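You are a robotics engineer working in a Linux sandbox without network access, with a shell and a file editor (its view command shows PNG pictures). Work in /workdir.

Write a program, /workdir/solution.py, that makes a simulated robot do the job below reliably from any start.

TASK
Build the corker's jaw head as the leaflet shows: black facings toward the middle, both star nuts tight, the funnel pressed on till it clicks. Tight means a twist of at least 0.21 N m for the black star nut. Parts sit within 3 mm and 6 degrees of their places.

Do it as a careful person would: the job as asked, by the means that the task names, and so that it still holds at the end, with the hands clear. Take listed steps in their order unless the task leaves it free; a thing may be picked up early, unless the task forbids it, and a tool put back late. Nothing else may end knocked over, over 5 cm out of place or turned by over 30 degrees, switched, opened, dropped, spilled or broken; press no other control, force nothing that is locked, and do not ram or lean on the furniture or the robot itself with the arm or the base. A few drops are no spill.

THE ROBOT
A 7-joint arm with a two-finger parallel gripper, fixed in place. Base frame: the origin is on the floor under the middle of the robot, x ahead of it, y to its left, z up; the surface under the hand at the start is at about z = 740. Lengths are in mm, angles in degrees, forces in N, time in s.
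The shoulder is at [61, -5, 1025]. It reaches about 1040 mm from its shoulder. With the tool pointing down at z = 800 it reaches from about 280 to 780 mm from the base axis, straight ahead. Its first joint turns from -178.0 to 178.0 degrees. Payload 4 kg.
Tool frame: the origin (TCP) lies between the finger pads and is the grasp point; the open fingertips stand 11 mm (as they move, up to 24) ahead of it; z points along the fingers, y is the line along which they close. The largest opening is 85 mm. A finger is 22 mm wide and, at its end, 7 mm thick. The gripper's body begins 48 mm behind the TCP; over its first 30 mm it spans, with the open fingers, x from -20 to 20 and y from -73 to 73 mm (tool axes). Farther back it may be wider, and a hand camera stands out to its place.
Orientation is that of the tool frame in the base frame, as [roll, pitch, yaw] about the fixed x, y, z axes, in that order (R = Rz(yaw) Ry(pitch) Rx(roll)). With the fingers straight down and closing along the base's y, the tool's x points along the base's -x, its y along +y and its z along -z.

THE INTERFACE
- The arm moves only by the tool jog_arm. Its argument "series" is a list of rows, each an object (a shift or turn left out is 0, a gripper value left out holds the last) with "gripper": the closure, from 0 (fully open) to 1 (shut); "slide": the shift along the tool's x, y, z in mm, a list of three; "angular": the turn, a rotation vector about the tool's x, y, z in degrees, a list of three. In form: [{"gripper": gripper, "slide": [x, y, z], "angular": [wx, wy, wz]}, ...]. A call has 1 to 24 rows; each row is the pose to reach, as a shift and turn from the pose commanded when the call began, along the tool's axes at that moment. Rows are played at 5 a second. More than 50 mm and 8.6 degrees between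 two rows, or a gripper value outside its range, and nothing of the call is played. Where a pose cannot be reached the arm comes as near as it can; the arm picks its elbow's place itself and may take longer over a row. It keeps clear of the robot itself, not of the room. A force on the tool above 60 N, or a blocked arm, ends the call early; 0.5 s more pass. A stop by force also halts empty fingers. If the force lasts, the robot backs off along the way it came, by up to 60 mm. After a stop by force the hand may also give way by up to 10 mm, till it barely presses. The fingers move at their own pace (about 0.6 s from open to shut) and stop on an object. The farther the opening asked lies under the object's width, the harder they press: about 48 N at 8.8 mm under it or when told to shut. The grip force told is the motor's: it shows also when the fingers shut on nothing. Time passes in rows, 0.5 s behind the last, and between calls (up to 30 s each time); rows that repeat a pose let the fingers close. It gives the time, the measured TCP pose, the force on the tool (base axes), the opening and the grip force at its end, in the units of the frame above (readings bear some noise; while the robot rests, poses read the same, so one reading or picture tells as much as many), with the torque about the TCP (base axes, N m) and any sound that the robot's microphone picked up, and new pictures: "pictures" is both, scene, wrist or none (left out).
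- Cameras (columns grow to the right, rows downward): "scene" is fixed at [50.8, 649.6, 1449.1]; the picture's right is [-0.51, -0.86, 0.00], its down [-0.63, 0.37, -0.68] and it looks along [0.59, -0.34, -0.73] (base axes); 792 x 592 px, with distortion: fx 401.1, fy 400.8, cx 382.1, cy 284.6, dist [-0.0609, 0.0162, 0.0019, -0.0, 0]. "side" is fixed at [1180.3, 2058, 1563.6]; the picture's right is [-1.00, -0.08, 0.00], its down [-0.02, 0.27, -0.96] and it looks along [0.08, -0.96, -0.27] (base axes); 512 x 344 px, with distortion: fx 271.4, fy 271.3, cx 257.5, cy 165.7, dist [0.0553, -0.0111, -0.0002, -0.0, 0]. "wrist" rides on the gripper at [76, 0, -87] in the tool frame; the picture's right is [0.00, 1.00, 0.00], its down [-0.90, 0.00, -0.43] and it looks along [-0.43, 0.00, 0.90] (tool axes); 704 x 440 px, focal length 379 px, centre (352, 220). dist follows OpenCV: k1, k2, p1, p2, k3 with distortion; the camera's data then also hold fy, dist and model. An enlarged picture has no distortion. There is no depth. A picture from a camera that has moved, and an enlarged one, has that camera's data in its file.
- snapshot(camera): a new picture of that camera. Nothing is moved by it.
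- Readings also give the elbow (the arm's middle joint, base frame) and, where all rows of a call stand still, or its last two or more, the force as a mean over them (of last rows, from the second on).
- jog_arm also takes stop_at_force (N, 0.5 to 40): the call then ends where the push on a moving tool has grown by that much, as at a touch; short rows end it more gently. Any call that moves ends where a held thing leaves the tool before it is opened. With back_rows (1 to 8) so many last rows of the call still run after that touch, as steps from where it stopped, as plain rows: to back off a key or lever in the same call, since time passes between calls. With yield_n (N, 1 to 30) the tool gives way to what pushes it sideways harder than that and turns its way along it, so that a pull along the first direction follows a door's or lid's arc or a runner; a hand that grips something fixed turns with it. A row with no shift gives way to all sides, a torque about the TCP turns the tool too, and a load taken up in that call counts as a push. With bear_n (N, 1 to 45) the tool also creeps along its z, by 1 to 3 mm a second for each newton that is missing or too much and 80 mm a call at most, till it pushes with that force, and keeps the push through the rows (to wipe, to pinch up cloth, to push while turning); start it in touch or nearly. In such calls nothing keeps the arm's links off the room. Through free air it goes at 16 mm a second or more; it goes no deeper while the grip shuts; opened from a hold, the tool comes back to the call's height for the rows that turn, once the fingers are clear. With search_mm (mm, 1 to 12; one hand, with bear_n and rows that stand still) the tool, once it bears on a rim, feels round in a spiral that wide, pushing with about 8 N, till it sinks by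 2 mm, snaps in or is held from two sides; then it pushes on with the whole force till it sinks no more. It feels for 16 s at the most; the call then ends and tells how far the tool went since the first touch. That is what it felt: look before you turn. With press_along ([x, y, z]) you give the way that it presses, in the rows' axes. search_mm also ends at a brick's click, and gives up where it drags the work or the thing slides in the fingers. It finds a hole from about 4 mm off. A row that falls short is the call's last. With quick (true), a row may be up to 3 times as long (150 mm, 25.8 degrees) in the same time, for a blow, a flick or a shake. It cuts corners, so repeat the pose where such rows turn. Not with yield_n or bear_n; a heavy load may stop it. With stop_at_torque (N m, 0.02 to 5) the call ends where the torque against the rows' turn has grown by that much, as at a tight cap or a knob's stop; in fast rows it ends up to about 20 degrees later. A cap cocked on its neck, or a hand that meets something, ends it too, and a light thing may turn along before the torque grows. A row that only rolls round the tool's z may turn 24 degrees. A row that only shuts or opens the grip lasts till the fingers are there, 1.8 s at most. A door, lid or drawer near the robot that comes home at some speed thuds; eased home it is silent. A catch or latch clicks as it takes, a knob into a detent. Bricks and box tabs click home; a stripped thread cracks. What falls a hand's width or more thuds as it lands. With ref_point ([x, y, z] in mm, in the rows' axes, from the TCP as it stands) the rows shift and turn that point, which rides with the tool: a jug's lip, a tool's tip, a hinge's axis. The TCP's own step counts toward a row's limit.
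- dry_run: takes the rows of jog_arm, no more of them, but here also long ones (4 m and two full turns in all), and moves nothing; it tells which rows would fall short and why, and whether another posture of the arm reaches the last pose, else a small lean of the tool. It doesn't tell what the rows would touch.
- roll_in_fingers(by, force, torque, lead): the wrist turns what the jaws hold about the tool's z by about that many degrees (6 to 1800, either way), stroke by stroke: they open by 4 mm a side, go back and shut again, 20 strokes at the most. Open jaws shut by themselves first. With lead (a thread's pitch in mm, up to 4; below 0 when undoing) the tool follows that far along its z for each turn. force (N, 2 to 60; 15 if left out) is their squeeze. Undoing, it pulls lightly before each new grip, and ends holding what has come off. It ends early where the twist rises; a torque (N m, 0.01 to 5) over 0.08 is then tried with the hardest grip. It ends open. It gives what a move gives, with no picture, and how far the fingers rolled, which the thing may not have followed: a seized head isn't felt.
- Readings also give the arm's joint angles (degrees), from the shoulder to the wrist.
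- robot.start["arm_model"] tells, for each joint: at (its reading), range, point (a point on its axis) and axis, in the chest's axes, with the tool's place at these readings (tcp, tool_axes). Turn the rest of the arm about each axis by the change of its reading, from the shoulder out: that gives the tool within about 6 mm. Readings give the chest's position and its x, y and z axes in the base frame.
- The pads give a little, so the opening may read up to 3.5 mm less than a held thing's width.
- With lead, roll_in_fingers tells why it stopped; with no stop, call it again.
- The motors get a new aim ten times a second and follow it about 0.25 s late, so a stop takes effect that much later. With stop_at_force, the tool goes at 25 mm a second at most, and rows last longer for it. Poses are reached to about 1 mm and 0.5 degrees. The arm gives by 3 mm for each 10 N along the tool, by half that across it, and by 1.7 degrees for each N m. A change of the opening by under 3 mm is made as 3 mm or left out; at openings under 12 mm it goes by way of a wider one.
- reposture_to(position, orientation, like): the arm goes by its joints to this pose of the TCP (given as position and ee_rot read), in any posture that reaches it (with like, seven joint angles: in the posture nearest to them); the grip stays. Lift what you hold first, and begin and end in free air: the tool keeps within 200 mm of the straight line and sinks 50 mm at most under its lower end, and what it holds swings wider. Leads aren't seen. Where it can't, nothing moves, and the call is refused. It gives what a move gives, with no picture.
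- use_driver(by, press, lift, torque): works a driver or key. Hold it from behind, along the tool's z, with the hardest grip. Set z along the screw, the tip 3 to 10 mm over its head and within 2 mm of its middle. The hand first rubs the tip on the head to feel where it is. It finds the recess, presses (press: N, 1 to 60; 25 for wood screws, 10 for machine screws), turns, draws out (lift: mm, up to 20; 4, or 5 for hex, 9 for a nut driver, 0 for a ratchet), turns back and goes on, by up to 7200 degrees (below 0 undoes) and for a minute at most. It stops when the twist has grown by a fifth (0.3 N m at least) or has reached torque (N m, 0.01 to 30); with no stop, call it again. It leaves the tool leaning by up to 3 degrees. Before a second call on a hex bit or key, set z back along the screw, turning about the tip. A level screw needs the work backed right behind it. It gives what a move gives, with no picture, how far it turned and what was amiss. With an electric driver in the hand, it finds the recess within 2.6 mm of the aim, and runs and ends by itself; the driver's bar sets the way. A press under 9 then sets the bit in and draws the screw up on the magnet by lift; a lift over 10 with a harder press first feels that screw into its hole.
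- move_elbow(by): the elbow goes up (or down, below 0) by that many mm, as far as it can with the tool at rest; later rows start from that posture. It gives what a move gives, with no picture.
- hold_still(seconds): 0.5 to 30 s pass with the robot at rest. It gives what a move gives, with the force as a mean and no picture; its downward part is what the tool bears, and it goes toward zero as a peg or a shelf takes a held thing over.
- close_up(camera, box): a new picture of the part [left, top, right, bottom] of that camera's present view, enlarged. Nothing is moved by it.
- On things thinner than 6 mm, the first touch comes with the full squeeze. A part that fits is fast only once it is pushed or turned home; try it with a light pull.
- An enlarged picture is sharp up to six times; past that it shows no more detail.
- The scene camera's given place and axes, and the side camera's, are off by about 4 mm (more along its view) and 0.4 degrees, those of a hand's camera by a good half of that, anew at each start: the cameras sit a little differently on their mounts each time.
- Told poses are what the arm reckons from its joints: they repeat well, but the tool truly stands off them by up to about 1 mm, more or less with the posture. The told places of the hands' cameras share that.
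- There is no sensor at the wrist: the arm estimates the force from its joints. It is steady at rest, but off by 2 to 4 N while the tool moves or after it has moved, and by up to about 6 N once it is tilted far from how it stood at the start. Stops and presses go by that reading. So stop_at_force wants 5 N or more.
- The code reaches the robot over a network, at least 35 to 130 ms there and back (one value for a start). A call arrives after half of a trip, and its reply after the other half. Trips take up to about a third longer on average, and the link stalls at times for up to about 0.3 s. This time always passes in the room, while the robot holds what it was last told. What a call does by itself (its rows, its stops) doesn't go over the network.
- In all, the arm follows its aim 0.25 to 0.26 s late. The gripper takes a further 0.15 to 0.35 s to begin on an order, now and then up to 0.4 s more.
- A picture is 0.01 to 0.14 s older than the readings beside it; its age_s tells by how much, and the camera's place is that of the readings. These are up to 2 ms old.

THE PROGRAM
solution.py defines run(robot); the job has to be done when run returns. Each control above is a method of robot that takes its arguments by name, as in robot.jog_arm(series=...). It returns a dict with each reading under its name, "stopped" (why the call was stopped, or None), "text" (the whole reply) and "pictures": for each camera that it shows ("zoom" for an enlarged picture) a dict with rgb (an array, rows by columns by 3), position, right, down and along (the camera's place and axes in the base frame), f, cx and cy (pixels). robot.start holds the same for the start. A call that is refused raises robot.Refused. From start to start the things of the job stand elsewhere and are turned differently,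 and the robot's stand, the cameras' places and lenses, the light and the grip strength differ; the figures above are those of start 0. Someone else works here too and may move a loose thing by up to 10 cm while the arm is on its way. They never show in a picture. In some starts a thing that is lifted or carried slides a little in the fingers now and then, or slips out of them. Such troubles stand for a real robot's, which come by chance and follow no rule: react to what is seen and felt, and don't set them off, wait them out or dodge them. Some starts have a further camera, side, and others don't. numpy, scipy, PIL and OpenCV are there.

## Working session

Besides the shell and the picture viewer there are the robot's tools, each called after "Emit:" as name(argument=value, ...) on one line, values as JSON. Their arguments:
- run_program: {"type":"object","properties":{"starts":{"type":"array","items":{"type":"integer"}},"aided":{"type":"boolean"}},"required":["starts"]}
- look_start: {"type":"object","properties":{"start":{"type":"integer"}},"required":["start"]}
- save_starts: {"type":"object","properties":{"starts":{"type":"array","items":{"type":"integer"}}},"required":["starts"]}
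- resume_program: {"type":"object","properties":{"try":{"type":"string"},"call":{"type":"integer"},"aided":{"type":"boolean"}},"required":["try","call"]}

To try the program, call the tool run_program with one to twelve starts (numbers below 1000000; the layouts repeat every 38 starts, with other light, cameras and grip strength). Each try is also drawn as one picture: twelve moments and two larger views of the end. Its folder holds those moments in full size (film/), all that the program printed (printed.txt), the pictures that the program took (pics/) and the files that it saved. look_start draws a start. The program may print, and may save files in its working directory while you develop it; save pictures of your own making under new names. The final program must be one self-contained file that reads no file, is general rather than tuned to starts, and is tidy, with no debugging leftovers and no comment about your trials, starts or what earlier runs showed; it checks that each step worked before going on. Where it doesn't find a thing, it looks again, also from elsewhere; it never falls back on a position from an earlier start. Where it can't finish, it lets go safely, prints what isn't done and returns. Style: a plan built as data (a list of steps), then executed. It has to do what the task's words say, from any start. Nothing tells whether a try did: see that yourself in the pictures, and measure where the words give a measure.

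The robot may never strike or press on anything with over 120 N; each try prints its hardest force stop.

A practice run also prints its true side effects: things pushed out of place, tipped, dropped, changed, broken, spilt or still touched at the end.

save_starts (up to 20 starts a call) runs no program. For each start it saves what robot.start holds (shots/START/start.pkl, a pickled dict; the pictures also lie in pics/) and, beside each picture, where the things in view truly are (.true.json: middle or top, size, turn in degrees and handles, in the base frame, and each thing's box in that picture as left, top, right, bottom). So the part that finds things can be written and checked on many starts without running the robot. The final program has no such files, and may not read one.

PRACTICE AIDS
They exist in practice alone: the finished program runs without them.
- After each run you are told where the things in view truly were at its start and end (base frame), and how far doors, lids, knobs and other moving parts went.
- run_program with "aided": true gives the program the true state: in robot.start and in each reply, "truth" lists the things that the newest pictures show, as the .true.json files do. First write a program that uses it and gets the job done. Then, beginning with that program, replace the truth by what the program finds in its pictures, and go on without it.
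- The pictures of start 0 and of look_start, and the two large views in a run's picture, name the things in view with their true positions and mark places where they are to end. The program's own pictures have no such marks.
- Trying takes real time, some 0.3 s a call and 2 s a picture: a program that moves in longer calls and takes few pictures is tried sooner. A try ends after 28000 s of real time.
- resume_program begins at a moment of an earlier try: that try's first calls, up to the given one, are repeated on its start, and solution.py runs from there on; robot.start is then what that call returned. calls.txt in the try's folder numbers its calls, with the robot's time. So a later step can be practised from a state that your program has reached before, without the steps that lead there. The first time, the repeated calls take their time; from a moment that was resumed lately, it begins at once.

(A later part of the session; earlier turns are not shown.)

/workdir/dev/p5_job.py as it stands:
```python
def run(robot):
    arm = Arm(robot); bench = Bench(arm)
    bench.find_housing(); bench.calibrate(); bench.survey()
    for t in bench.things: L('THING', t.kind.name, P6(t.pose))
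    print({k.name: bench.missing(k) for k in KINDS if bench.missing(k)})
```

```bash
cd /workdir; ls; ls dev; cat dev/mk.sh; cat dev/p1_geometry.py
```

```text
dev
pics
runs
shots
solution.py
start0
d1.py
d2.py
d3.py
dbg.py
lib0.py
m1.py
m2.py
mk.sh
mont.py
p1_geometry.py
p2_view.py
p3_arm.py
p4_bench.py
p5_job.py
t.py
v0.py
#!/bin/bash
cd /workdir/dev; cat p1_geometry.py p2_view.py p3_arm.py p4_bench.py p5_job.py > ../solution.py
[ "$1" = clean ] || cat dbg.py $1 >> ../solution.py
python3 -m py_compile ../solution.py; rm -rf ../__pycache__
"""Builds the corker's jaw head: bush, four jaws, four springs, cover, two star nuts, funnel.

Everything is found with the hand camera, by fitting edge models of the parts to its pictures.
Poses are 4 x 4 matrices in the base frame; lengths are in mm, angles in degrees.
"""
from dataclasses import dataclass
from functools import cached_property

import cv2
import numpy as np
from numpy.linalg import inv, norm
from scipy.optimize import least_squares
from scipy.spatial.transform import Rotation


class Trouble(Exception):
    """A try at a step went wrong; the step may be tried again."""


class GiveUp(Exception):
    """The job cannot be finished."""


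# ---------------------------------------------------------------- poses

def shift(x=0.0, y=0.0, z=0.0):
    pose = np.eye(4)
    pose[:3, 3] = x, y, z
    return pose


def turn(x=0.0, y=0.0, z=0.0):
    """The turn by a rotation vector."""
    pose = np.eye(4)
    pose[:3, :3] = Rotation.from_rotvec([x, y, z], degrees=True).as_matrix()
    return pose


def turn_of(pose):
    return Rotation.from_matrix(pose[:3, :3]).as_rotvec(degrees=True)


def apply(pose, points):
    return np.asarray(points, float) @ pose[:3, :3].T + pose[:3, 3]


def nudged(pose, step):
    """The pose shifted by step[:3] and turned about its own origin by step[3:], in the outer axes."""
    return shift(*(pose[:3, 3] + step[:3])) @ turn(*step[3:6]) @ shift(*-pose[:3, 3]) @ pose


def at_height(pose, z):
    return shift(z=z - pose[2, 3]) @ pose


def heading(vector):
    return np.degrees(np.arctan2(vector[1], vector[0]))


def wrap(angle):
    return (angle + 180.0) % 360.0 - 180.0


def apart(a, b):
    """Level distance between two poses."""
    return norm(a[:2, 3] - b[:2, 3])


def fingers_down(yaw, lean=0.0):
    """Tool orientation with the camera toward yaw and the fingers leaning that way by lean."""
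    return turn(z=yaw) @ turn(x=180) @ turn(y=lean)


def grid(*axes):
    return np.stack(np.meshgrid(*axes, indexing="ij"), -1).reshape(-1, len(axes))


# ---------------------------------------------------------------- edge models
# A model has one row for each sample on an edge: place, direction, the normals of the two faces
# that meet there, and a flag for edges that show only where they form the outline.

X, Y, Z = np.eye(3)


def line(a, b, face=Z, other=Z, outline=False, pitch=2.0):
    a, b = np.array(a, float), np.array(b, float)
    count = int(np.clip(norm(b - a) / pitch, 2, 24))
    margin = min(0.3, 1.5 / norm(b - a))
    places = a + np.linspace(margin, 1 - margin, count)[:, None] * (b - a)
    return np.hstack([places, np.tile([*(b - a) / norm(b - a), *face, *other, outline], (count, 1))])


def outline(corners, z):
    return np.vstack([line((*a, z), (*b, z)) for a, b in zip(corners, corners[1:])])


def ring(radius, z, face=(0, 1), other=(0, 1), only_outline=False, x=0.0, y=0.0):
    """A level circle; its faces' normals are given as (outward, upward)."""
    angle = np.linspace(0, 2 * np.pi, int(np.clip(4 * radius, 24, 60)), endpoint=False)
    out = np.stack([np.cos(angle), np.sin(angle), 0 * angle], 1)
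    return np.hstack([radius * out + [x, y, z], np.cross(Z, out), face[0] * out + face[1] * Z,
                      other[0] * out + other[1] * Z, np.full((len(angle), 1), only_outline)])


def moved(pose, edges):
    turned = [edges[:, i:i + 3] @ pose[:3, :3].T for i in (3, 6, 9)]
    return np.hstack([apply(pose, edges[:, :3]), *turned, edges[:, 12:]])


def lathe(profile, creases=()):
    """A turned body from its (radius, z) profile, foot first; creases lists its sharp corners."""
    slopes = [(z1 - z0, r0 - r1) for (r0, z0), (r1, z1) in zip(profile, profile[1:])]
    normals = [(0, -1), *(np.array(slope) / norm(slope) for slope in slopes), (0, 1)]
    rings = [ring(r, z, normals[i], normals[i + 1], i not in creases) for i, (r, z) in enumerate(profile)]
    flanks = []
    for (r0, z0), (r1, z1), (out, up) in zip(profile, profile[1:], normals[1:]):
        if z1 - z0 > 3:
            sides = [apply(turn(z=half), (out, 0, up)) for half in (-2.5, 2.5)]
            flank = line((r0, 0, z0), (r1, 0, z1), *sides, outline=True)
            flanks += [moved(turn(z=angle), flank) for angle in range(0, 360, 5)]
    return np.vstack(rings + flanks)


def prism(corners, half_height, only_outline=False):
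    """An upright prism over a counter-clockwise polygon."""
    corners = [np.array([*corner, 0.0]) for corner in corners]
    sides = list(zip(corners, corners[1:] + corners[:1]))
    normals = [np.cross(b - a, Z) / norm(b - a) for a, b in sides]
    up, edges = half_height * Z, []
    for i, (a, b) in enumerate(sides):
        edges += [line(a + up, b + up, normals[i], Z, only_outline),
                  line(a - up, b - up, normals[i], -Z, only_outline),
                  line(a - up, a + up, normals[i], normals[i - 1], only_outline)]
    return np.vstack(edges)


def block(x, y, z):
    return prism([(x, -y), (x, y), (-x, y), (-x, -y)], z)


def both_ends(edges):
    return np.vstack([edges, moved(turn(x=180), edges)])


def jaw_edges():
    """The black facing lies on the -y side, toward the +x end."""
    top = outline([(-2.8, -9), (-2.8, -3.1), (21.6, -3.1)], 15)
    under = moved(shift(z=-30), top) * np.r_[np.ones(6), -np.ones(6), 1]
    return np.vstack([block(21.9, 9, 15), top, under, line((-2.8, -9.2, -15), (-2.8, -9.2, 15), -Y, -Y)])


def nut_edges():
    corners = [apply(turn(z=angle), 15.1 * X)[:2] for angle in range(0, 360, 60)]
    return np.vstack([prism(corners, 7.0, only_outline=True), both_ends(ring(4.2, 8))])


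def housing_edges():
    """The top face with its pocket; the origin lies in the middle of that face."""
    side = outline([(31.5, -31.5), (31.5, 0.5), (48.3, 0.5), (48.3, 17.5), (31.5, 17.5), (31.5, 31.5)], 0)
    rim = outline([(58, -93), (58, 93), (-58, 93), (-58, -93), (58, -93)], 0)
    return np.vstack([rim, ring(11.9, FLOOR), *(moved(turn(z=90 * k), side) for k in range(4))])


# Heights over the housing's top face, and the studs' distance from its middle.
TABLE, FLOOR, DECK, LID, STUD_TIP = -35.0, -14.0, 16.0, 24.0, 32.0
STUD = 76.0
NOMINAL_TABLE = 740.0


@dataclass(frozen=True, eq=False)
class Kind:
    """A kind of part. Its frame lies in its middle, z up as it is built in."""
    name: str
    colour: str     # the kind of blob that gives it away
    count: int
    half: tuple     # half its size
    period: float   # it looks the same after this turn about z; 0 if it is round
    width: float    # where the fingers hold it, along its y
    squeeze: float  # how far under that width the fingers are sent
    edges: np.ndarray


BUSH = Kind("outlet bush", "dark", 1, (11.5, 11.5, 6), 0, 23.0, 9.0, np.vstack([
    lathe([(10.8, -6), (11.5, -5.3), (11.5, 5.3), (10.8, 6)]), both_ends(ring(7.95, 5.3))]))
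JAW = Kind("jaw", "yellow", 4, (22, 9, 15), 360, 18.2, 9.0, jaw_edges())
SPRING = Kind("spring", "red", 4, (8, 8, 14), 0, 16.0, 6.0,
              lathe([(6.9, -14), (8, -12.9), (8, 12.9), (6.9, 14)]))
COVER = Kind("cover", "dark", 1, (92, 28, 4), 180, 56.0, 9.0, np.vstack([
    block(92, 28, 4), both_ends(np.vstack([ring(15.1, 4), ring(4.4, 4, x=STUD), ring(4.4, 4, x=-STUD)]))]))
NUT = Kind("star nut", "dark", 2, (15, 13.2, 8), 60, 26.4, 9.0, nut_edges())
FUNNEL = Kind("funnel", "yellow", 1, (25, 25, 17), 0, 50.0, 6.0, np.vstack([
    lathe([(15, -17), (15, -10), (25, 7), (25, 17)], creases=(3,)), ring(22, 17)]))
KINDS = (BUSH, JAW, SPRING, COVER, NUT, FUNNEL)
HOUSING_EDGES = housing_edges()


# ---------------------------------------------------------------- the hand

def tip_reach(opening):
    """How far the fingertips stand ahead of the TCP; they swing forward as they close."""
    return np.sqrt(57.5 ** 2 - (opening / 2 - 5.5) ** 2) - 33.3


def hand_boxes(opening):
    """(low, high) corners, in tool axes, of the boxes that make up fingers, body and camera."""
    side, tip = opening / 2, tip_reach(opening)
    finger = [((-11, side, tip - 38), (11, side + 7, tip)),
              ((-10, side, tip - 38), (10, side + 14, tip - 5)),
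              ((-19, side, tip - 62), (19, side + 33, tip - 36)),
              ((-19, 0, -100), (19, 75, -52))]
    mirrored = [((a[0], -b[1], a[2]), (b[0], -a[1], b[2])) for a, b in finger]
    rest = [((-56, -45, -220), (40, 45, -80)), ((40, -45, -180), (97, 45, -82))]
    return np.array(finger + mirrored + rest, float)


def hand_points(opening):
    return np.vstack([grid(*(np.linspace(a, b, int(np.clip((b - a) / 7, 2, 5))) for a, b in zip(*box)))
                      for box in hand_boxes(opening)])


def crosses(eye, points, boxes):
    """For each point, whether the line of sight to it passes through one of the boxes."""
    ray = (points - eye)[:, None, None, :]
    cuts = (boxes - eye) / np.where(abs(ray) < 1e-6, 1e-6, ray)
    enter, leave = cuts.min(2).max(-1), cuts.max(2).min(-1)
    return ((enter < leave) & (enter < 1) & (leave > 0)).any(1)
```

```bash
cd /workdir; cat dev/p2_view.py; cat dev/p3_arm.py
```

```text
# ---------------------------------------------------------------- pictures

class View:
    """A picture of the hand camera, with the tool's pose and opening when it was taken."""

    def __init__(self, picture, tool, opening, mount):
        self.rgb, self.tool, self.opening = picture["rgb"], tool, opening
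        self.size = np.array(self.rgb.shape[1::-1])
        self.f, self.centre = picture["f"], np.array([picture["cx"], picture["cy"]]) - 0.5
        self.told = shift(*picture["position"])
        axes = np.stack([picture["right"], picture["down"], picture["along"]], 1)
        self.told[:3, :3] = Rotation.from_matrix(axes).as_matrix()
        self.remount(mount)

    def remount(self, mount):
        """Corrects the told camera pose by the error of the camera's mount."""
        self.camera = self.told @ mount
        self.eye = self.camera[:3, 3]

    def pixels(self, points):
        local = (np.asarray(points, float) - self.eye) @ self.camera[:3, :3]
        return self.centre + self.f * local[..., :2] / np.maximum(local[..., 2:], 1.0)

    def on_level(self, pixels, z):
        flat = (np.asarray(pixels, float) - self.centre) / self.f
        rays = np.concatenate([flat, np.ones_like(flat[..., :1])], -1) @ self.camera[:3, :3].T
        return self.eye + rays * (z - self.eye[2]) / np.minimum(rays[..., 2:], -0.05)

    def scale(self, point):
        """Pixels for each mm at that point."""
        return self.f / max((point - self.eye) @ self.camera[:3, 2], 1.0)

    def shows(self, points, border=4):
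        """Which points lie in the picture and are not hidden by the fingers."""
        pixels, to_tool = self.pixels(points), inv(self.tool)
        inside = ((pixels > border) & (pixels < self.size - 1 - border)).all(1)
        fingers = hand_boxes(self.opening)[:8] + np.array([[[-1, -0.5, -1], [1, 0.5, 1]]])
        return inside & ~crosses(apply(to_tool, self.eye), apply(to_tool, points), fingers)

    def facing(self, edges):
        """The placed edges that the camera can see."""
        toward = self.eye - edges[:, :3]
        first, second = (toward * edges[:, 6:9]).sum(1) > 0, (toward * edges[:, 9:12]).sum(1) > 0
        return np.where(edges[:, 12] > 0, first != second, first | second)

    def visible(self, edges):
        keep = self.facing(edges)
        keep[keep] = self.shows(edges[keep, :3])
        return keep

    def trace(self, edges):
        """Pixels of placed edges, and their directions in the picture."""
        pixels = self.pixels(edges[:, :3])
        along = self.pixels(edges[:, :3] + 0.1 * edges[:, 3:6]) - pixels
        return pixels, along / np.maximum(norm(along, axis=1, keepdims=True), 1e-9)

    @cached_property
    def tone(self):
        return np.log(cv2.GaussianBlur(self.rgb.astype(np.float32), (0, 0), 0.8) + 12)

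    def edge_field(self, shrink):
        """Edge strength and doubled edge angle as a complex picture, shrunk by that factor."""
        tone = cv2.resize(self.tone, None, fx=shrink, fy=shrink, interpolation=cv2.INTER_AREA)
        slope = (cv2.Sobel(tone, cv2.CV_32F, 1, 0) + 1j * cv2.Sobel(tone, cv2.CV_32F, 0, 1)) / 8
        return (slope ** 2).mean(2) / ((abs(slope) ** 2).mean(2) + 0.04 ** 2)

    def snap_to_edges(self, edges, reach):
        """For placed edges, the picture's edge within reach pixels: its pixel, normal and strength."""
        pixels, along = self.trace(edges)
        normal = along[:, ::-1] * [-1, 1]
        steps = np.arange(-reach - 1.5, reach + 1.6, 0.5)
        profile = 0
        for aside in (-2, -1, 0, 1, 2):
            spots = (pixels + aside * along)[:, None] + normal[:, None] * steps[:, None]
            profile = profile + cv2.remap(self.tone, spots.astype(np.float32), None, cv2.INTER_CUBIC,
                                          borderMode=cv2.BORDER_REPLICATE) / 5
        slope, steps = norm(profile[:, 2:] - profile[:, :-2], axis=2), steps[2:-2]
        before, here, after = slope[:, :-2], slope[:, 1:-1], slope[:, 2:]
        peaks = np.where((here >= before) & (here >= after), here, 0)
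        best = np.argmax(np.sqrt(peaks) * np.exp(-0.5 * (steps / reach) ** 2), axis=1)
        before, here, after, peak = (v[np.arange(len(best)), best] for v in (before, here, after, peaks))
        offset = steps[best] + 0.25 * np.clip((before - after) / np.minimum(before - 2 * here + after, -1e-9), -1, 1)
        return pixels + normal * offset[:, None], normal, peak

    def match(self, edges):
        """The share of the placed edges that the picture bears out."""
        expected = self.facing(edges).sum()
        edges = edges[self.visible(edges)]
        if len(edges) < 12:
            return 0.0
        slack = max(0.9, 0.4 * self.scale(edges[:, :3].mean(0)))
        found, _, strength = self.snap_to_edges(edges, slack + 1)
        close = norm(found - self.pixels(edges[:, :3]), axis=1) < slack
        return np.sum(close * np.clip(strength / WEAK_EDGE - 1, 0, 1)) / max(len(edges), 0.4 * expected)


WEAK_EDGE = 0.022
ON_LEVEL = (10, 10, 0, 0, 0, 20)


def sweep(view, model, poses, reach):
    """The poses, each slid on its level by up to reach mm to where it fits best, best first."""
    middle = poses[0][:3, 3]
    shrink = min(1.0, 1.6 / view.scale(middle))
    field = view.edge_field(shrink)
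    span = int(np.ceil(reach * view.scale(middle) * shrink))
    field = np.pad(field, span + 1)
    slides = grid(np.arange(-span, span + 1), np.arange(-span, span + 1))
    ranked = []
    for pose in poses:
        edges = moved(pose, model)
        edges = edges[view.visible(edges)]
        if len(edges) < 12:
            continue
        pixels, along = view.trace(edges[::1 + len(edges) // 130])
        cells = np.rint((pixels + 0.5) * shrink - 0.5).astype(int) + span + 1
        seen = field[cells[:, 1] + slides[:, 1:], cells[:, 0] + slides[:, :1]]
        scores = -(seen @ (along[:, 0] - 1j * along[:, 1]) ** 2).real / (len(cells) + 10)
        best = np.argmax(scores)
        place = view.on_level(view.pixels(pose[:3, 3]) + slides[best] / shrink, pose[2, 3])
        ranked.append((scores[best], shift(*(place - pose[:3, 3])) @ pose))
    return [pose for _, pose in sorted(ranked, key=lambda pair: -pair[0])]


def solve(views, model, arrange, doubt, reaches=(1.6, 0.8, 0.5)):
    """Fits numbers, near zero within doubt, so that the model meets the edges in all views.

    arrange(numbers, view) gives the model's pose for that view; reaches are the search widths in mm.
    """
    doubt = np.array(doubt, float)
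    free = doubt > 0
    numbers = np.zeros(len(doubt))

    def misfit(values):
        numbers[free] = values
        errors = [((view.pixels(apply(arrange(numbers, view), points)) - found) * normal).sum(1) / slack
                  for view, points, found, normal, slack in pairs]
        errors = np.concatenate(errors)
        return np.r_[np.sign(errors) * np.sqrt(np.log1p(errors ** 2)), 2 * values / doubt[free]]

    for reach in reaches:
        pairs = []
        for view in views:
            edges = moved(arrange(numbers, view), model)
            keep = view.visible(edges)
            if keep.sum() >= 12:
                width = max(2.0, reach * view.scale(edges[keep, :3].mean(0)))
                found, normal, strength = view.snap_to_edges(edges[keep], width)
                good = strength > 1.5 * WEAK_EDGE
                pairs.append((view, model[keep, :3][good], found[good], normal[good], max(0.6, width / 4)))
        if pairs:
            numbers[free] = least_squares(misfit, numbers[free], diff_step=None, max_nfev=15).x
    return numbers


def refine(views, model, pose, doubt=ON_LEVEL, axes=np.eye(4)):
    """The model's pose fitted to the views, and how well it matches. doubt is meant in the given axes."""
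    local = inv(axes) @ pose
    numbers = solve(views, model, lambda step, view: axes @ nudged(local, step), doubt)
    pose = axes @ nudged(local, numbers)
    return pose, np.mean([view.match(moved(pose, model)) for view in views])


def find(view, model, poses, reach, tries=3):
    """The best fit that any of the rough poses leads to."""
    fits = [refine([view], model, pose) for pose in sweep(view, model, poses, reach)[:tries]]
    return max(fits, key=lambda fit: fit[1], default=(poses[0], 0.0))


def table_mask(view):
    """The table is the largest stretch of the picture without edges."""
    tone = cv2.GaussianBlur(view.tone, (0, 0), 0.9)
    slope = np.sqrt((cv2.Sobel(tone, cv2.CV_32F, 1, 0) ** 2 + cv2.Sobel(tone, cv2.CV_32F, 0, 1) ** 2).mean(2)) / 8
    edges = cv2.morphologyEx((slope > max(0.02, 3.3 * np.median(slope))).astype(np.uint8),
                             cv2.MORPH_CLOSE, np.ones((3, 3)))
    _, labels, stats, _ = cv2.connectedComponentsWithStats(1 - edges, connectivity=4)
    return labels == 1 + np.argmax(stats[1:, cv2.CC_STAT_AREA])


def blobs(view, table, z):
    """(colour, place at height z, area in mm2) of the patches that stand out from the table."""
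    smooth = cv2.GaussianBlur(view.rgb.astype(np.float32), (0, 0), 1.0) + 4
    red, green, blue = np.moveaxis(smooth / np.median(smooth[table], axis=0), 2, 0)
    scale = view.scale(view.on_level(view.centre, z))
    masks = {"red": (red > 1.9 * green) & (red > 1.9 * blue),
             "yellow": (green > 1.45 * blue) & (red > 1.8 * blue) & (red < 1.9 * green),
             "green": (green > 1.1 * red) & (2 * green > 1.13 * (red + blue))}
    light = cv2.resize(cv2.medianBlur(cv2.resize(view.rgb[..., 1], None, fx=0.25, fy=0.25), 2 * int(9 * scale) + 1),
                       tuple(view.size))
    near = cv2.dilate(smooth[..., 1], np.ones((2 * int(9 * scale) + 1,) * 2))
    masks["dark"] = ((smooth[..., 1] < 0.72 * light) & (smooth[..., 1] < 0.62 * near)
                     & ~(masks["red"] | masks["yellow"] | masks["green"]))
    off_table = cv2.distanceTransform((~table).astype(np.uint8), cv2.DIST_L2, 3) / scale
    found = []
    for colour, mask in masks.items():
        mask = cv2.morphologyEx(mask.astype(np.uint8), cv2.MORPH_OPEN, np.ones((2 * int(2 * scale) + 1,) * 2))
        count, labels, stats, middles = cv2.connectedComponentsWithStats(mask)
        for label in range(1, count):
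            place = view.on_level(middles[label], z)
            if off_table[labels == label].min() < (30 if colour == "dark" else 18):
                found.append((colour, place, stats[label, cv2.CC_STAT_AREA] / view.scale(place) ** 2))
    return found


# ---------------------------------------------------------------- the arm

FULL_OPENING = 85.3


class Arm:
    """Moves the tool to poses in the base frame and takes pictures with the hand camera."""

    def __init__(self, robot):
        self.robot, self.reading = robot, robot.start
        self.aim = self.tool            # the commanded pose, as far as it is known
        self.closure = 0.0
        self.mount = np.eye(4)          # error of the camera's mount
        self.spin = self.spin_of(self.tool, self.reading["joint angles"][6])

    @property
    def tool(self):
        pose = shift(*self.reading["position"])
        pose[:3, :3] = Rotation.from_euler("xyz", self.reading["ee_rot"], degrees=True).as_matrix()
        return pose

    @property
    def opening(self):
        return self.reading["width"]

    @staticmethod
    def spin_of(pose, near=0.0):
        """How far the camera is turned from facing outward; the last joint follows this angle."""
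        spin = near + wrap(heading(pose[:, 1]) + 90 - heading(pose[:, 3]) - near)
        return spin if abs(spin) < 190 else wrap(spin)

    @staticmethod
    def reaches(pose, spare=8.0):
        wrist = apply(pose, (0, 0, -310))
        return norm([norm(wrist[:2]) - 61, wrist[2] - 1025]) < 735 - spare and norm(wrist[:2]) > 270

    def play(self, poses, **options):
        rows = [inv(self.aim) @ pose for pose in poses]
        series = [{"gripper": self.closure, "slide": row[:3, 3].tolist(), "angular": turn_of(row).tolist()}
                  for row in rows]
        start, self.reading = self.aim, self.robot.jog_arm(series=series, **options)
        self.aim = poses[-1]
        if self.reading["stopped"]:
            way = poses[-1][:3, 3] - start[:3, 3]
            self.aim = self.tool
            if norm(way) > 0.1 and "stop_at_force" in options:
                share = (self.tool[:3, 3] - start[:3, 3]) @ way / (way @ way)
                self.aim = shift(*(share - 1) * way) @ poses[-1]
        self.spin = self.spin_of(self.tool, self.spin_of(self.aim, self.spin))
        return self.reading["stopped"]

    def path(self, goal, stride):
        """Poses up to the goal, swinging round the base so that the last joint stays in range."""
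        spins = self.spin, self.spin_of(goal, self.spin)
        bearings = [heading(pose[:, 3]) for pose in (self.aim, goal)]
        radii = [norm(pose[:2, 3]) for pose in (self.aim, goal)]
        leans = [turn(z=-spin - bearing) @ pose for spin, bearing, pose in zip(spins, bearings, (self.aim, goal))]
        change = turn_of(inv(leans[0]) @ leans[1])
        length = norm([radii[1] - radii[0], np.radians(bearings[1] - bearings[0]) * max(radii),
                       goal[2, 3] - self.aim[2, 3]])
        angle = norm([spins[1] + bearings[1] - spins[0] - bearings[0], norm(change)])
        count = int(max(1, np.ceil(length / stride), np.ceil(angle / 8.0)))
        poses = []
        for share in np.arange(1, count + 1) / count:
            spin, bearing, radius, z = (a + share * (b - a) for a, b in
                                        (spins, bearings, radii, (self.aim[2, 3], goal[2, 3])))
            pose = turn(z=spin + bearing) @ leans[0] @ turn(*share * change)
            pose[:3, 3] = apply(turn(z=bearing), (radius, 0, z))
            poses.append((pose, spin))
        return poses

    def move(self, goal, stride=40.0, **options):
        """Goes to the pose and returns why it stopped short, if it did."""
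        path = self.path(goal, stride)
        for first in range(0, len(path), 24):
            poses, spins = zip(*path[first:first + 24])
            before, self.spin = self.spin, spins[-1]
            if self.play(poses, **options):
                self.spin = self.spin_of(self.tool, min((before, *spins), key=lambda spin: abs(
                    spin - self.reading["joint angles"][6])))
                return self.reading["stopped"]
        self.learn()
        return None

    def learn(self):
        """After a free move the tool stands near the commanded pose, which so becomes better known."""
        error = np.r_[self.tool[:3, 3] - self.aim[:3, 3], turn_of(self.tool @ inv(self.aim))]
        self.aim = nudged(self.aim, error * np.where(abs(error) > [1.2] * 3 + [0.7] * 3, 0.8, 0.25))

    def go(self, goal, stride=40.0):
        """A move through free air that has to arrive."""
        stopped = self.move(goal, stride)
        if stopped:
            raise Trouble(f"the move was stopped: {stopped}")
        if norm(self.tool[:3, 3] - goal[:3, 3]) > 6:
            raise Trouble("the arm fell short of its goal")

    def rise(self, z):
        if self.aim[2, 3] < z - 2:
            self.go(at_height(self.aim, z), stride=25)

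    def travel(self, goal, z):
        """Up to at least that height, across, and down to the goal."""
        self.rise(z)
        if goal[2, 3] < z:
            self.go(at_height(goal, z))
        self.go(goal)

    def feel(self, goal, force=7.0):
        """Creeps toward the goal and returns by how much it stayed short."""
        self.move(goal, stride=2.5, stop_at_force=force)
        return norm(self.tool[2, 3] - goal[2, 3]) if self.reading["stopped"] else 0.0

    def bear(self, force, rows=5, **options):
        """Pushes along the fingers with that force."""
        self.play([self.aim] * rows, bear_n=force, **options)
        self.aim = self.tool @ shift(z=0.3 * max(self.reading["force"][2], 0))

    def open_to(self, opening):
        self.closure = float(np.clip(1 - opening / FULL_OPENING, 0, 1))
        self.play([self.aim])

    def view_of(self, reading, name):
        self.reading = {**self.reading, **{key: reading[key] for key in ("position", "ee_rot", "width")
                                           if key in reading}}
        return View(reading["pictures"][name], self.tool, self.opening, self.mount)

    def look(self):
        return self.view_of(self.robot.snapshot(camera="wrist"), "wrist")

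    def zoom(self, point, size):
        """An enlarged picture of about size mm round that point."""
        wide = self.robot.start["pictures"]["wrist"]
        frame = np.array(wide["rgb"].shape[1::-1])
        local = apply(inv(self.tool @ CAMERA), point)
        half = np.clip(wide["f"] * size / local[2] / frame[1], 1 / 6, 1) * frame / 2
        middle = np.clip([wide["cx"], wide["cy"]] + wide["f"] * local[:2] / local[2], half, frame - half)
        box = [int(value) for value in np.r_[middle - half, middle + half]]
        return self.view_of(self.robot.close_up(camera="wrist", box=box), "zoom")


CAMERA = shift(76, 0, -87) @ turn(y=-25.4) @ turn(z=90)
```

```bash
cd /workdir; cat dev/p4_bench.py; cat dev/p5_job.py; cat dev/dbg.py; cat dev/t.py
```

```text
# ---------------------------------------------------------------- what lies where

@dataclass(eq=False)
class Thing:
    kind: Kind
    pose: np.ndarray

    def box(self):
        return self.pose, np.array(self.kind.half, float)


def corners_of(pose, half):
    return apply(pose, grid(*((-h, h) for h in half)))


def hull_holds(view, box, pixel, margin):
    hull = cv2.convexHull(view.pixels(corners_of(*box)).astype(np.float32))
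    return cv2.pointPolygonTest(hull, tuple(map(float, pixel)), True) > -margin * view.scale(box[0][:3, 3])


def facing_agrees(view, pose):
    """For a jaw: the share of spots on it that are brass or black as they should be."""
    spots = [(x, y, z, 0, 0, np.sign(z)) for x in (-15, -8, 8, 15) for y in (-6, 6) for z in (-15, 15)]
    spots += [(x, y, z, 0, np.sign(y), 0) for x in (-15, -8, 8, 15) for y in (-9, 9) for z in (-8, 8)]
    spots = np.array(spots, float)
    places, normals = apply(pose, spots[:, :3]), spots[:, 3:] @ pose[:3, :3].T
    toward = view.eye - places
    seen = ((toward * normals).sum(1) > 0.25 * norm(toward, axis=1)) & view.shows(places)
    if not seen.any():
        return 0.0
    columns, rows = np.rint(view.pixels(places[seen])).astype(int).T
    brass = view.tone[rows, columns, 0] - view.tone[rows, columns, 2] > 0.4
    return np.mean(brass != ((spots[seen, 0] > 0) & (spots[seen, 1] < 0)))


def fit_part(view, kind, poses, reach):
    """The best pose of such a part near the rough poses, and its score."""
    fits = [refine([view], kind.edges, pose) for pose in sweep(view, kind.edges, poses, reach)[:3]]
    if kind is JAW:
        fits = [(pose, score * facing_agrees(view, pose)) for pose, score in fits]
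    return max(fits, key=lambda fit: fit[1], default=(poses[0], 0.0))


GOOD_FIT = 0.55
BLOB_AREAS = {BUSH: (60, 500), JAW: (300, 2000), SPRING: (100, 750), COVER: (250, 900), NUT: (100, 1300),
              FUNNEL: (1000, 3400)}
# Places to look from: distance from the base, bearing, height over the table, lean of the fingers.
STATIONS = [(500, 5, 300, 0), (500, 40, 300, 0), (670, 38, 305, 15), (650, 8, 305, 15), (670, -22, 305, 15),
            (500, -28, 300, 0), (800, -18, 270, 30), (800, 8, 290, 30), (800, 32, 270, 30),
            (560, 55, 260, 5), (590, 22, 260, 5), (590, -10, 260, 5), (560, -45, 260, 5),
            (450, -12, 220, 0), (450, 22, 220, 0)]


class Bench:
    """Keeps track of the housing, the loose parts and the free table."""
    CELL, ORIGIN, CELLS = 4.0, np.array([100.0, -800.0]), (280, 420)

    def __init__(self, arm):
        self.arm = arm
        self.housing = None             # pose of the middle of its top face
        self.table = NOMINAL_TABLE
        self.things = []
        self.wanted = {kind: kind.count for kind in KINDS}
        self.fixtures = []              # boxes of things that stay where they are
        self.dismissed = []
        self.bare = np.zeros(self.CELLS, bool)

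    def station(self, radius, bearing, height, lean):
        return turn(z=bearing) @ shift(radius, 0, self.table + height) @ fingers_down(0, lean)

    def visit(self, station):
        self.arm.travel(self.station(*station), self.table + 150)

    # ---- the housing

    def find_housing(self):
        for station in [(600, 8, 305, 10)] + STATIONS:
            self.visit(station)
            view = self.arm.look()
            level = self.table - TABLE
            greens = [blob for blob in blobs(view, table_mask(view), level) if blob[0] == "green" and blob[2] > 3000]
            for _, place, _ in sorted(greens, key=lambda blob: -blob[2]):
                self.arm.go(shift(*place + 190 * Z) @ fingers_down(heading(place)))
                view = self.arm.look()
                poses = [shift(*place) @ turn(z=yaw) for yaw in np.arange(-90, 90, 3)]
                pose = sweep(view, HOUSING_EDGES, poses, 60)[0]
                pose, score = refine([view], HOUSING_EDGES, pose, (10, 10, 10, 0, 0, 10))
                if score > 0.4:
                    self.housing = pose
                    return
        raise GiveUp("the housing was not found")

    def calibrate(self):
        """Feels the housing's height, then fits its pose and the camera's mount to views from all round."""
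        arm = self.arm
        spot = self.housing @ shift(44, -50, tip_reach(0))
        arm.open_to(0)
        arm.travel(spot @ shift(z=14) @ fingers_down(0), self.table + 150)
        if not arm.feel(spot @ shift(z=-12) @ fingers_down(0), 6):
            raise Trouble("the housing's top was not felt")
        top = arm.tool[2, 3] - tip_reach(0)
        self.housing, self.table = at_height(self.housing, top), top + TABLE
        arm.rise(top + 90)
        arm.open_to(FULL_OPENING)
        views = []
        for aside, yaw in ((-60, 0), (0, -90), (0, 0), (60, 0), (0, 90), (0, 178)):
            arm.go(self.housing @ shift(0, aside, 90) @ fingers_down(yaw))
            views.append(arm.zoom(self.housing[:3, 3], 115))
        rough = self.housing

        def arrange(numbers, view):
            view.remount(shift(*numbers[:3]) @ turn(*numbers[3:6]))
            return nudged(rough, numbers[6:])

        numbers = solve(views, HOUSING_EDGES, arrange, (3, 3, 3, 0.3, 0.3, 0.3, 5, 5, 0, 0, 0, 2), (6, 3, 1.2, 0.6))
        scores = [view.match(moved(arrange(numbers, view), HOUSING_EDGES)) for view in views]
        if np.median(scores) < 0.5:
            raise Trouble("the views of the housing do not agree")
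        self.housing = nudged(rough, numbers[6:])
        arm.mount = shift(*numbers[:3]) @ turn(*numbers[3:6])
        self.fixtures = [(self.housing @ shift(z=z), np.array(half, float)) for z, half in (
            (-17.5, (60, 95, 17.5)), (-27, (66, 102, 8)), (-30, (13, 124, 5)), (20, (28, 92, 20)))]

    # ---- loose parts

    def missing(self, kind):
        return self.wanted[kind] - sum(thing.kind is kind for thing in self.things)

    def boxes(self, but=None):
        return self.fixtures + [thing.box() for thing in self.things if thing is not but]

    def survey(self, kinds=KINDS):
        """Looks over the table until all parts of these kinds are known."""
        self.dismissed = []
        self.arm.open_to(FULL_OPENING)
        for station in STATIONS:
            if all(self.missing(kind) <= 0 for kind in kinds):
                return
            self.visit(station)
            self.update()

    def update(self):
        """Takes a picture; forgets parts that are gone and learns those that are new."""
        view = self.arm.look()
        table = table_mask(view)
        self.mark_bare(view, table)
        seen = [(colour, place, area, view.pixels(place)) for colour, place, area in
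                blobs(view, table, self.table + 15)]
        for thing in list(self.things):
            corners = corners_of(*thing.box())
            if view.shows(corners).all() and not self.hidden(view, thing) and not any(
                    colour == thing.kind.colour and hull_holds(view, thing.box(), pixel, 0)
                    for colour, _, _, pixel in seen):
                self.things.remove(thing)
        for colour, place, area, pixel in sorted(seen, key=lambda blob: (blob[0] == "dark", -blob[2])):
            kinds = [kind for kind, (low, high) in BLOB_AREAS.items() if kind.colour == colour and low < area < high]
            known = any(hull_holds(view, box, pixel, 3) for box in self.fixtures) or any(
                hull_holds(view, thing.box(), pixel, 4 if colour == "dark" else 0)
                for thing in self.things if colour in ("dark", thing.kind.colour))
            tried = any(other == colour and norm(place - spot) < 6 for other, spot in self.dismissed)
            if kinds and not known and not tried and view.shows(place + grid((-9, 9), (-9, 9), (0,))).all():
                if not self.identify(place, kinds):
                    self.dismissed.append((colour, place))

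    def hidden(self, view, thing):
        return any(crosses(apply(inv(pose), view.eye), apply(inv(pose), thing.pose[None, :3, 3]),
                           np.array([[-half, half]]))[0] for pose, half in self.boxes(but=thing))

    def rest_poses(self, kind, place):
        """The ways that such a part may stand at that place."""
        z = self.table + kind.half[2] + (12 if kind is COVER else 0)
        return [shift(place[0], place[1], z) @ turn(z=yaw)
                for yaw in np.arange(0, kind.period or 1, 4 if kind is COVER else 10)]

    def identify(self, place, kinds):
        view = self.arm.zoom(place, 75)
        fits = [(kind, *fit_part(view, kind, self.rest_poses(kind, place), 15)) for kind in kinds]
        kind, pose, score = max(fits, key=lambda fit: fit[2])
        if score < GOOD_FIT:
            return False
        self.things = [thing for thing in self.things if apart(thing.pose, pose) > 12] + [Thing(kind, pose)]
        return True

    # ---- free room

    def mark_bare(self, view, table):
        cells = grid(*map(np.arange, self.CELLS))
        places = np.c_[self.ORIGIN + self.CELL * cells, np.full(len(cells), self.table)]
        pixels = np.rint(view.pixels(places)).astype(int)
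        inside = ((pixels >= 0) & (pixels < view.size)).all(1)
        self.bare[tuple(cells[inside].T)] |= table[pixels[inside, 1], pixels[inside, 0]]

    def strangeness(self):
        """For each cell, how far it lies inside of what is not table: the leaflet, cartons, the edge."""
        free = self.bare.astype(np.uint8)
        for pose, half in self.boxes():
            cells = (corners_of(pose, half + 20)[:, :2] - self.ORIGIN) / self.CELL
            cv2.fillConvexPoly(free, cv2.convexHull(np.rint(cells[:, ::-1]).astype(np.int32)), 1)
        strange = cv2.morphologyEx(1 - free, cv2.MORPH_OPEN, cv2.getStructuringElement(cv2.MORPH_ELLIPSE, (15, 15)))
        return self.CELL * (cv2.distanceTransform(strange, cv2.DIST_L2, 3)
                            - cv2.distanceTransform(1 - strange, cv2.DIST_L2, 3))

    def clearance_gauge(self, but=None):
        """A function that tells how near a cloud of points comes to anything on the table."""
        depth, boxes = self.strangeness(), [(inv(pose), pose, half) for pose, half in self.boxes(but)]

        def gauge(points):
            cells = np.clip(np.rint((points[:, :2] - self.ORIGIN) / self.CELL).astype(int), 0,
                            np.array(self.CELLS) - 1)
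            slope = np.maximum(points[:, 2] - self.table - 40, 0) / 1.5
            gaps = [np.min(slope - depth[cells[:, 0], cells[:, 1]])]
            for local, pose, half in boxes:
                if norm(pose[:2, 3] - points[0, :2]) < 200 + half.max():
                    outside = abs(apply(local, points)) - half
                    gaps.append(np.min(norm(np.maximum(outside, 0), axis=1) + np.minimum(outside.max(1), 0)))
            return min(gaps)

        return gauge

def run(robot):
    arm = Arm(robot); bench = Bench(arm)
    bench.find_housing(); bench.calibrate(); bench.survey()
    for t in bench.things: L('THING', t.kind.name, P6(t.pose))
    print({k.name: bench.missing(k) for k in KINDS if bench.missing(k)})

# ======================= development only =======================
import json as _json, time as _time
np.set_printoptions(precision=2, suppress=True, linewidth=200)
_log = open('log.txt', 'w', buffering=1)
def L(*a):
    print(*[np.round(x, 2) if isinstance(x, (np.ndarray, float, np.floating)) else x for x in a], file=_log)
def P6(p):
    return np.r_[p[:3, 3], heading(p[:, 0]), np.degrees(np.arccos(np.clip(p[2, 2], -1, 1)))].round(2)
class _Spy:
    def __init__(s, robot): s._r = robot; s.start = robot.start; s.Refused = robot.Refused; s.n = 0; s.pic = 0
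    def __getattr__(s, name):
        def call(**kw):
            r = getattr(s._r, name)(**kw); s.n += 1
            if name in ('snapshot', 'close_up'):
                s.pic += 1; return r
            extra = [l for l in r['text'].split('\n') if not l.startswith(('time', 'position', 'ee_rot', 'force:', 'ft_t', 'width', 'gripper_f', 'joint', 'elbow', 'chest'))]
            o = {k: v for k, v in kw.items() if k != 'series'}
            L('   .', s.n, name[:4], len(kw.get('series', [])), o or '', r['position'], r['ee_rot'], 'F', r['force'], 'T', r['ft_torque'][2], 'w', r['width'], r['gripper_force'], 'q', [int(q) for q in r['joint angles']], ' | '.join(e[:230] for e in extra))
            return r
        return call
_views = []
_view_of = Arm.view_of
def view_of(self, reading, name):
    v = _view_of(self, reading, name); v.n = self.robot.n
    _views.append(dict(n=v.n, name=name, tool=v.tool.tolist(), opening=v.opening, mount=self.mount.tolist()))
    _json.dump(_views, open('views.json', 'w')); return v
Arm.view_of = view_of
_fit_part = fit_part
def fit_part(view, kind, poses, reach):
    r = _fit_part(view, kind, poses, reach); L('  fit', view.n, kind.name, P6(r[0]), r[1]); return r
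_refine = refine
def refine(views, model, pose, *a, **k):
    r = _refine(views, model, pose, *a, **k)
    if model is HOUSING_EDGES: L('  housing', views[0].n, P6(r[0]), r[1])
    return r
_calibrate = Bench.calibrate
def calibrate(self):
    _calibrate(self); L('cal', P6(self.housing), self.arm.mount[:3, 3], turn_of(self.arm.mount))
Bench.calibrate = calibrate
_run = run
def run(robot):
    t = _time.process_time(); s = _Spy(robot); _run(s); L('pics', s.pic, 'cpu', _time.process_time() - t)
import sys,json,glob,time,os
sys.path.insert(0,'/workdir/dev')
from PIL import Image
exec(''.join(open(f'/workdir/dev/{n}').read() for n in ('p1_geometry.py','p2_view.py')))
np.set_printoptions(precision=2,suppress=True,linewidth=170)
CAM=np.eye(4); CAM[:3,:3]=np.array([[0,1,0],[-0.9032,0,-0.4293],[-0.4293,0,0.9032]]).T; CAM[:3,3]=[76.3,0,-86.6]
def loadv(path,opening=85.,mount=np.eye(4)):
    c=json.load(open(path[:-4]+'.json')); c['rgb']=np.array(Image.open(path).convert('RGB'))
    v=View(c,np.eye(4),opening,mount); v.tool=v.told@inv(CAM); return v
def overlay(v,E,im=None,col=(255,0,255)):
    im=v.rgb.copy() if im is None else im
    for u in v.pixels(E[v.visible(E),:3]): cv2.circle(im,tuple(np.rint(u).astype(int)),1,col,-1)
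    return im
def sheet(ims,cols,out='/workdir/pics/m.png',sc=1):
    ims=[cv2.resize(i,None,fx=sc,fy=sc,interpolation=cv2.INTER_AREA) for i in ims]
    ims+= [ims[0]*0]*(-len(ims)%cols)
    Image.fromarray(np.concatenate([np.concatenate(ims[i:i+cols],1) for i in range(0,len(ims),cols)])).save(out)
NAME={'outlet bush':BUSH,'brass corker jaw':JAW,'red jaw spring':SPRING,'jaw cover':COVER,'black star nut':NUT,'cork guide funnel':FUNNEL}
```

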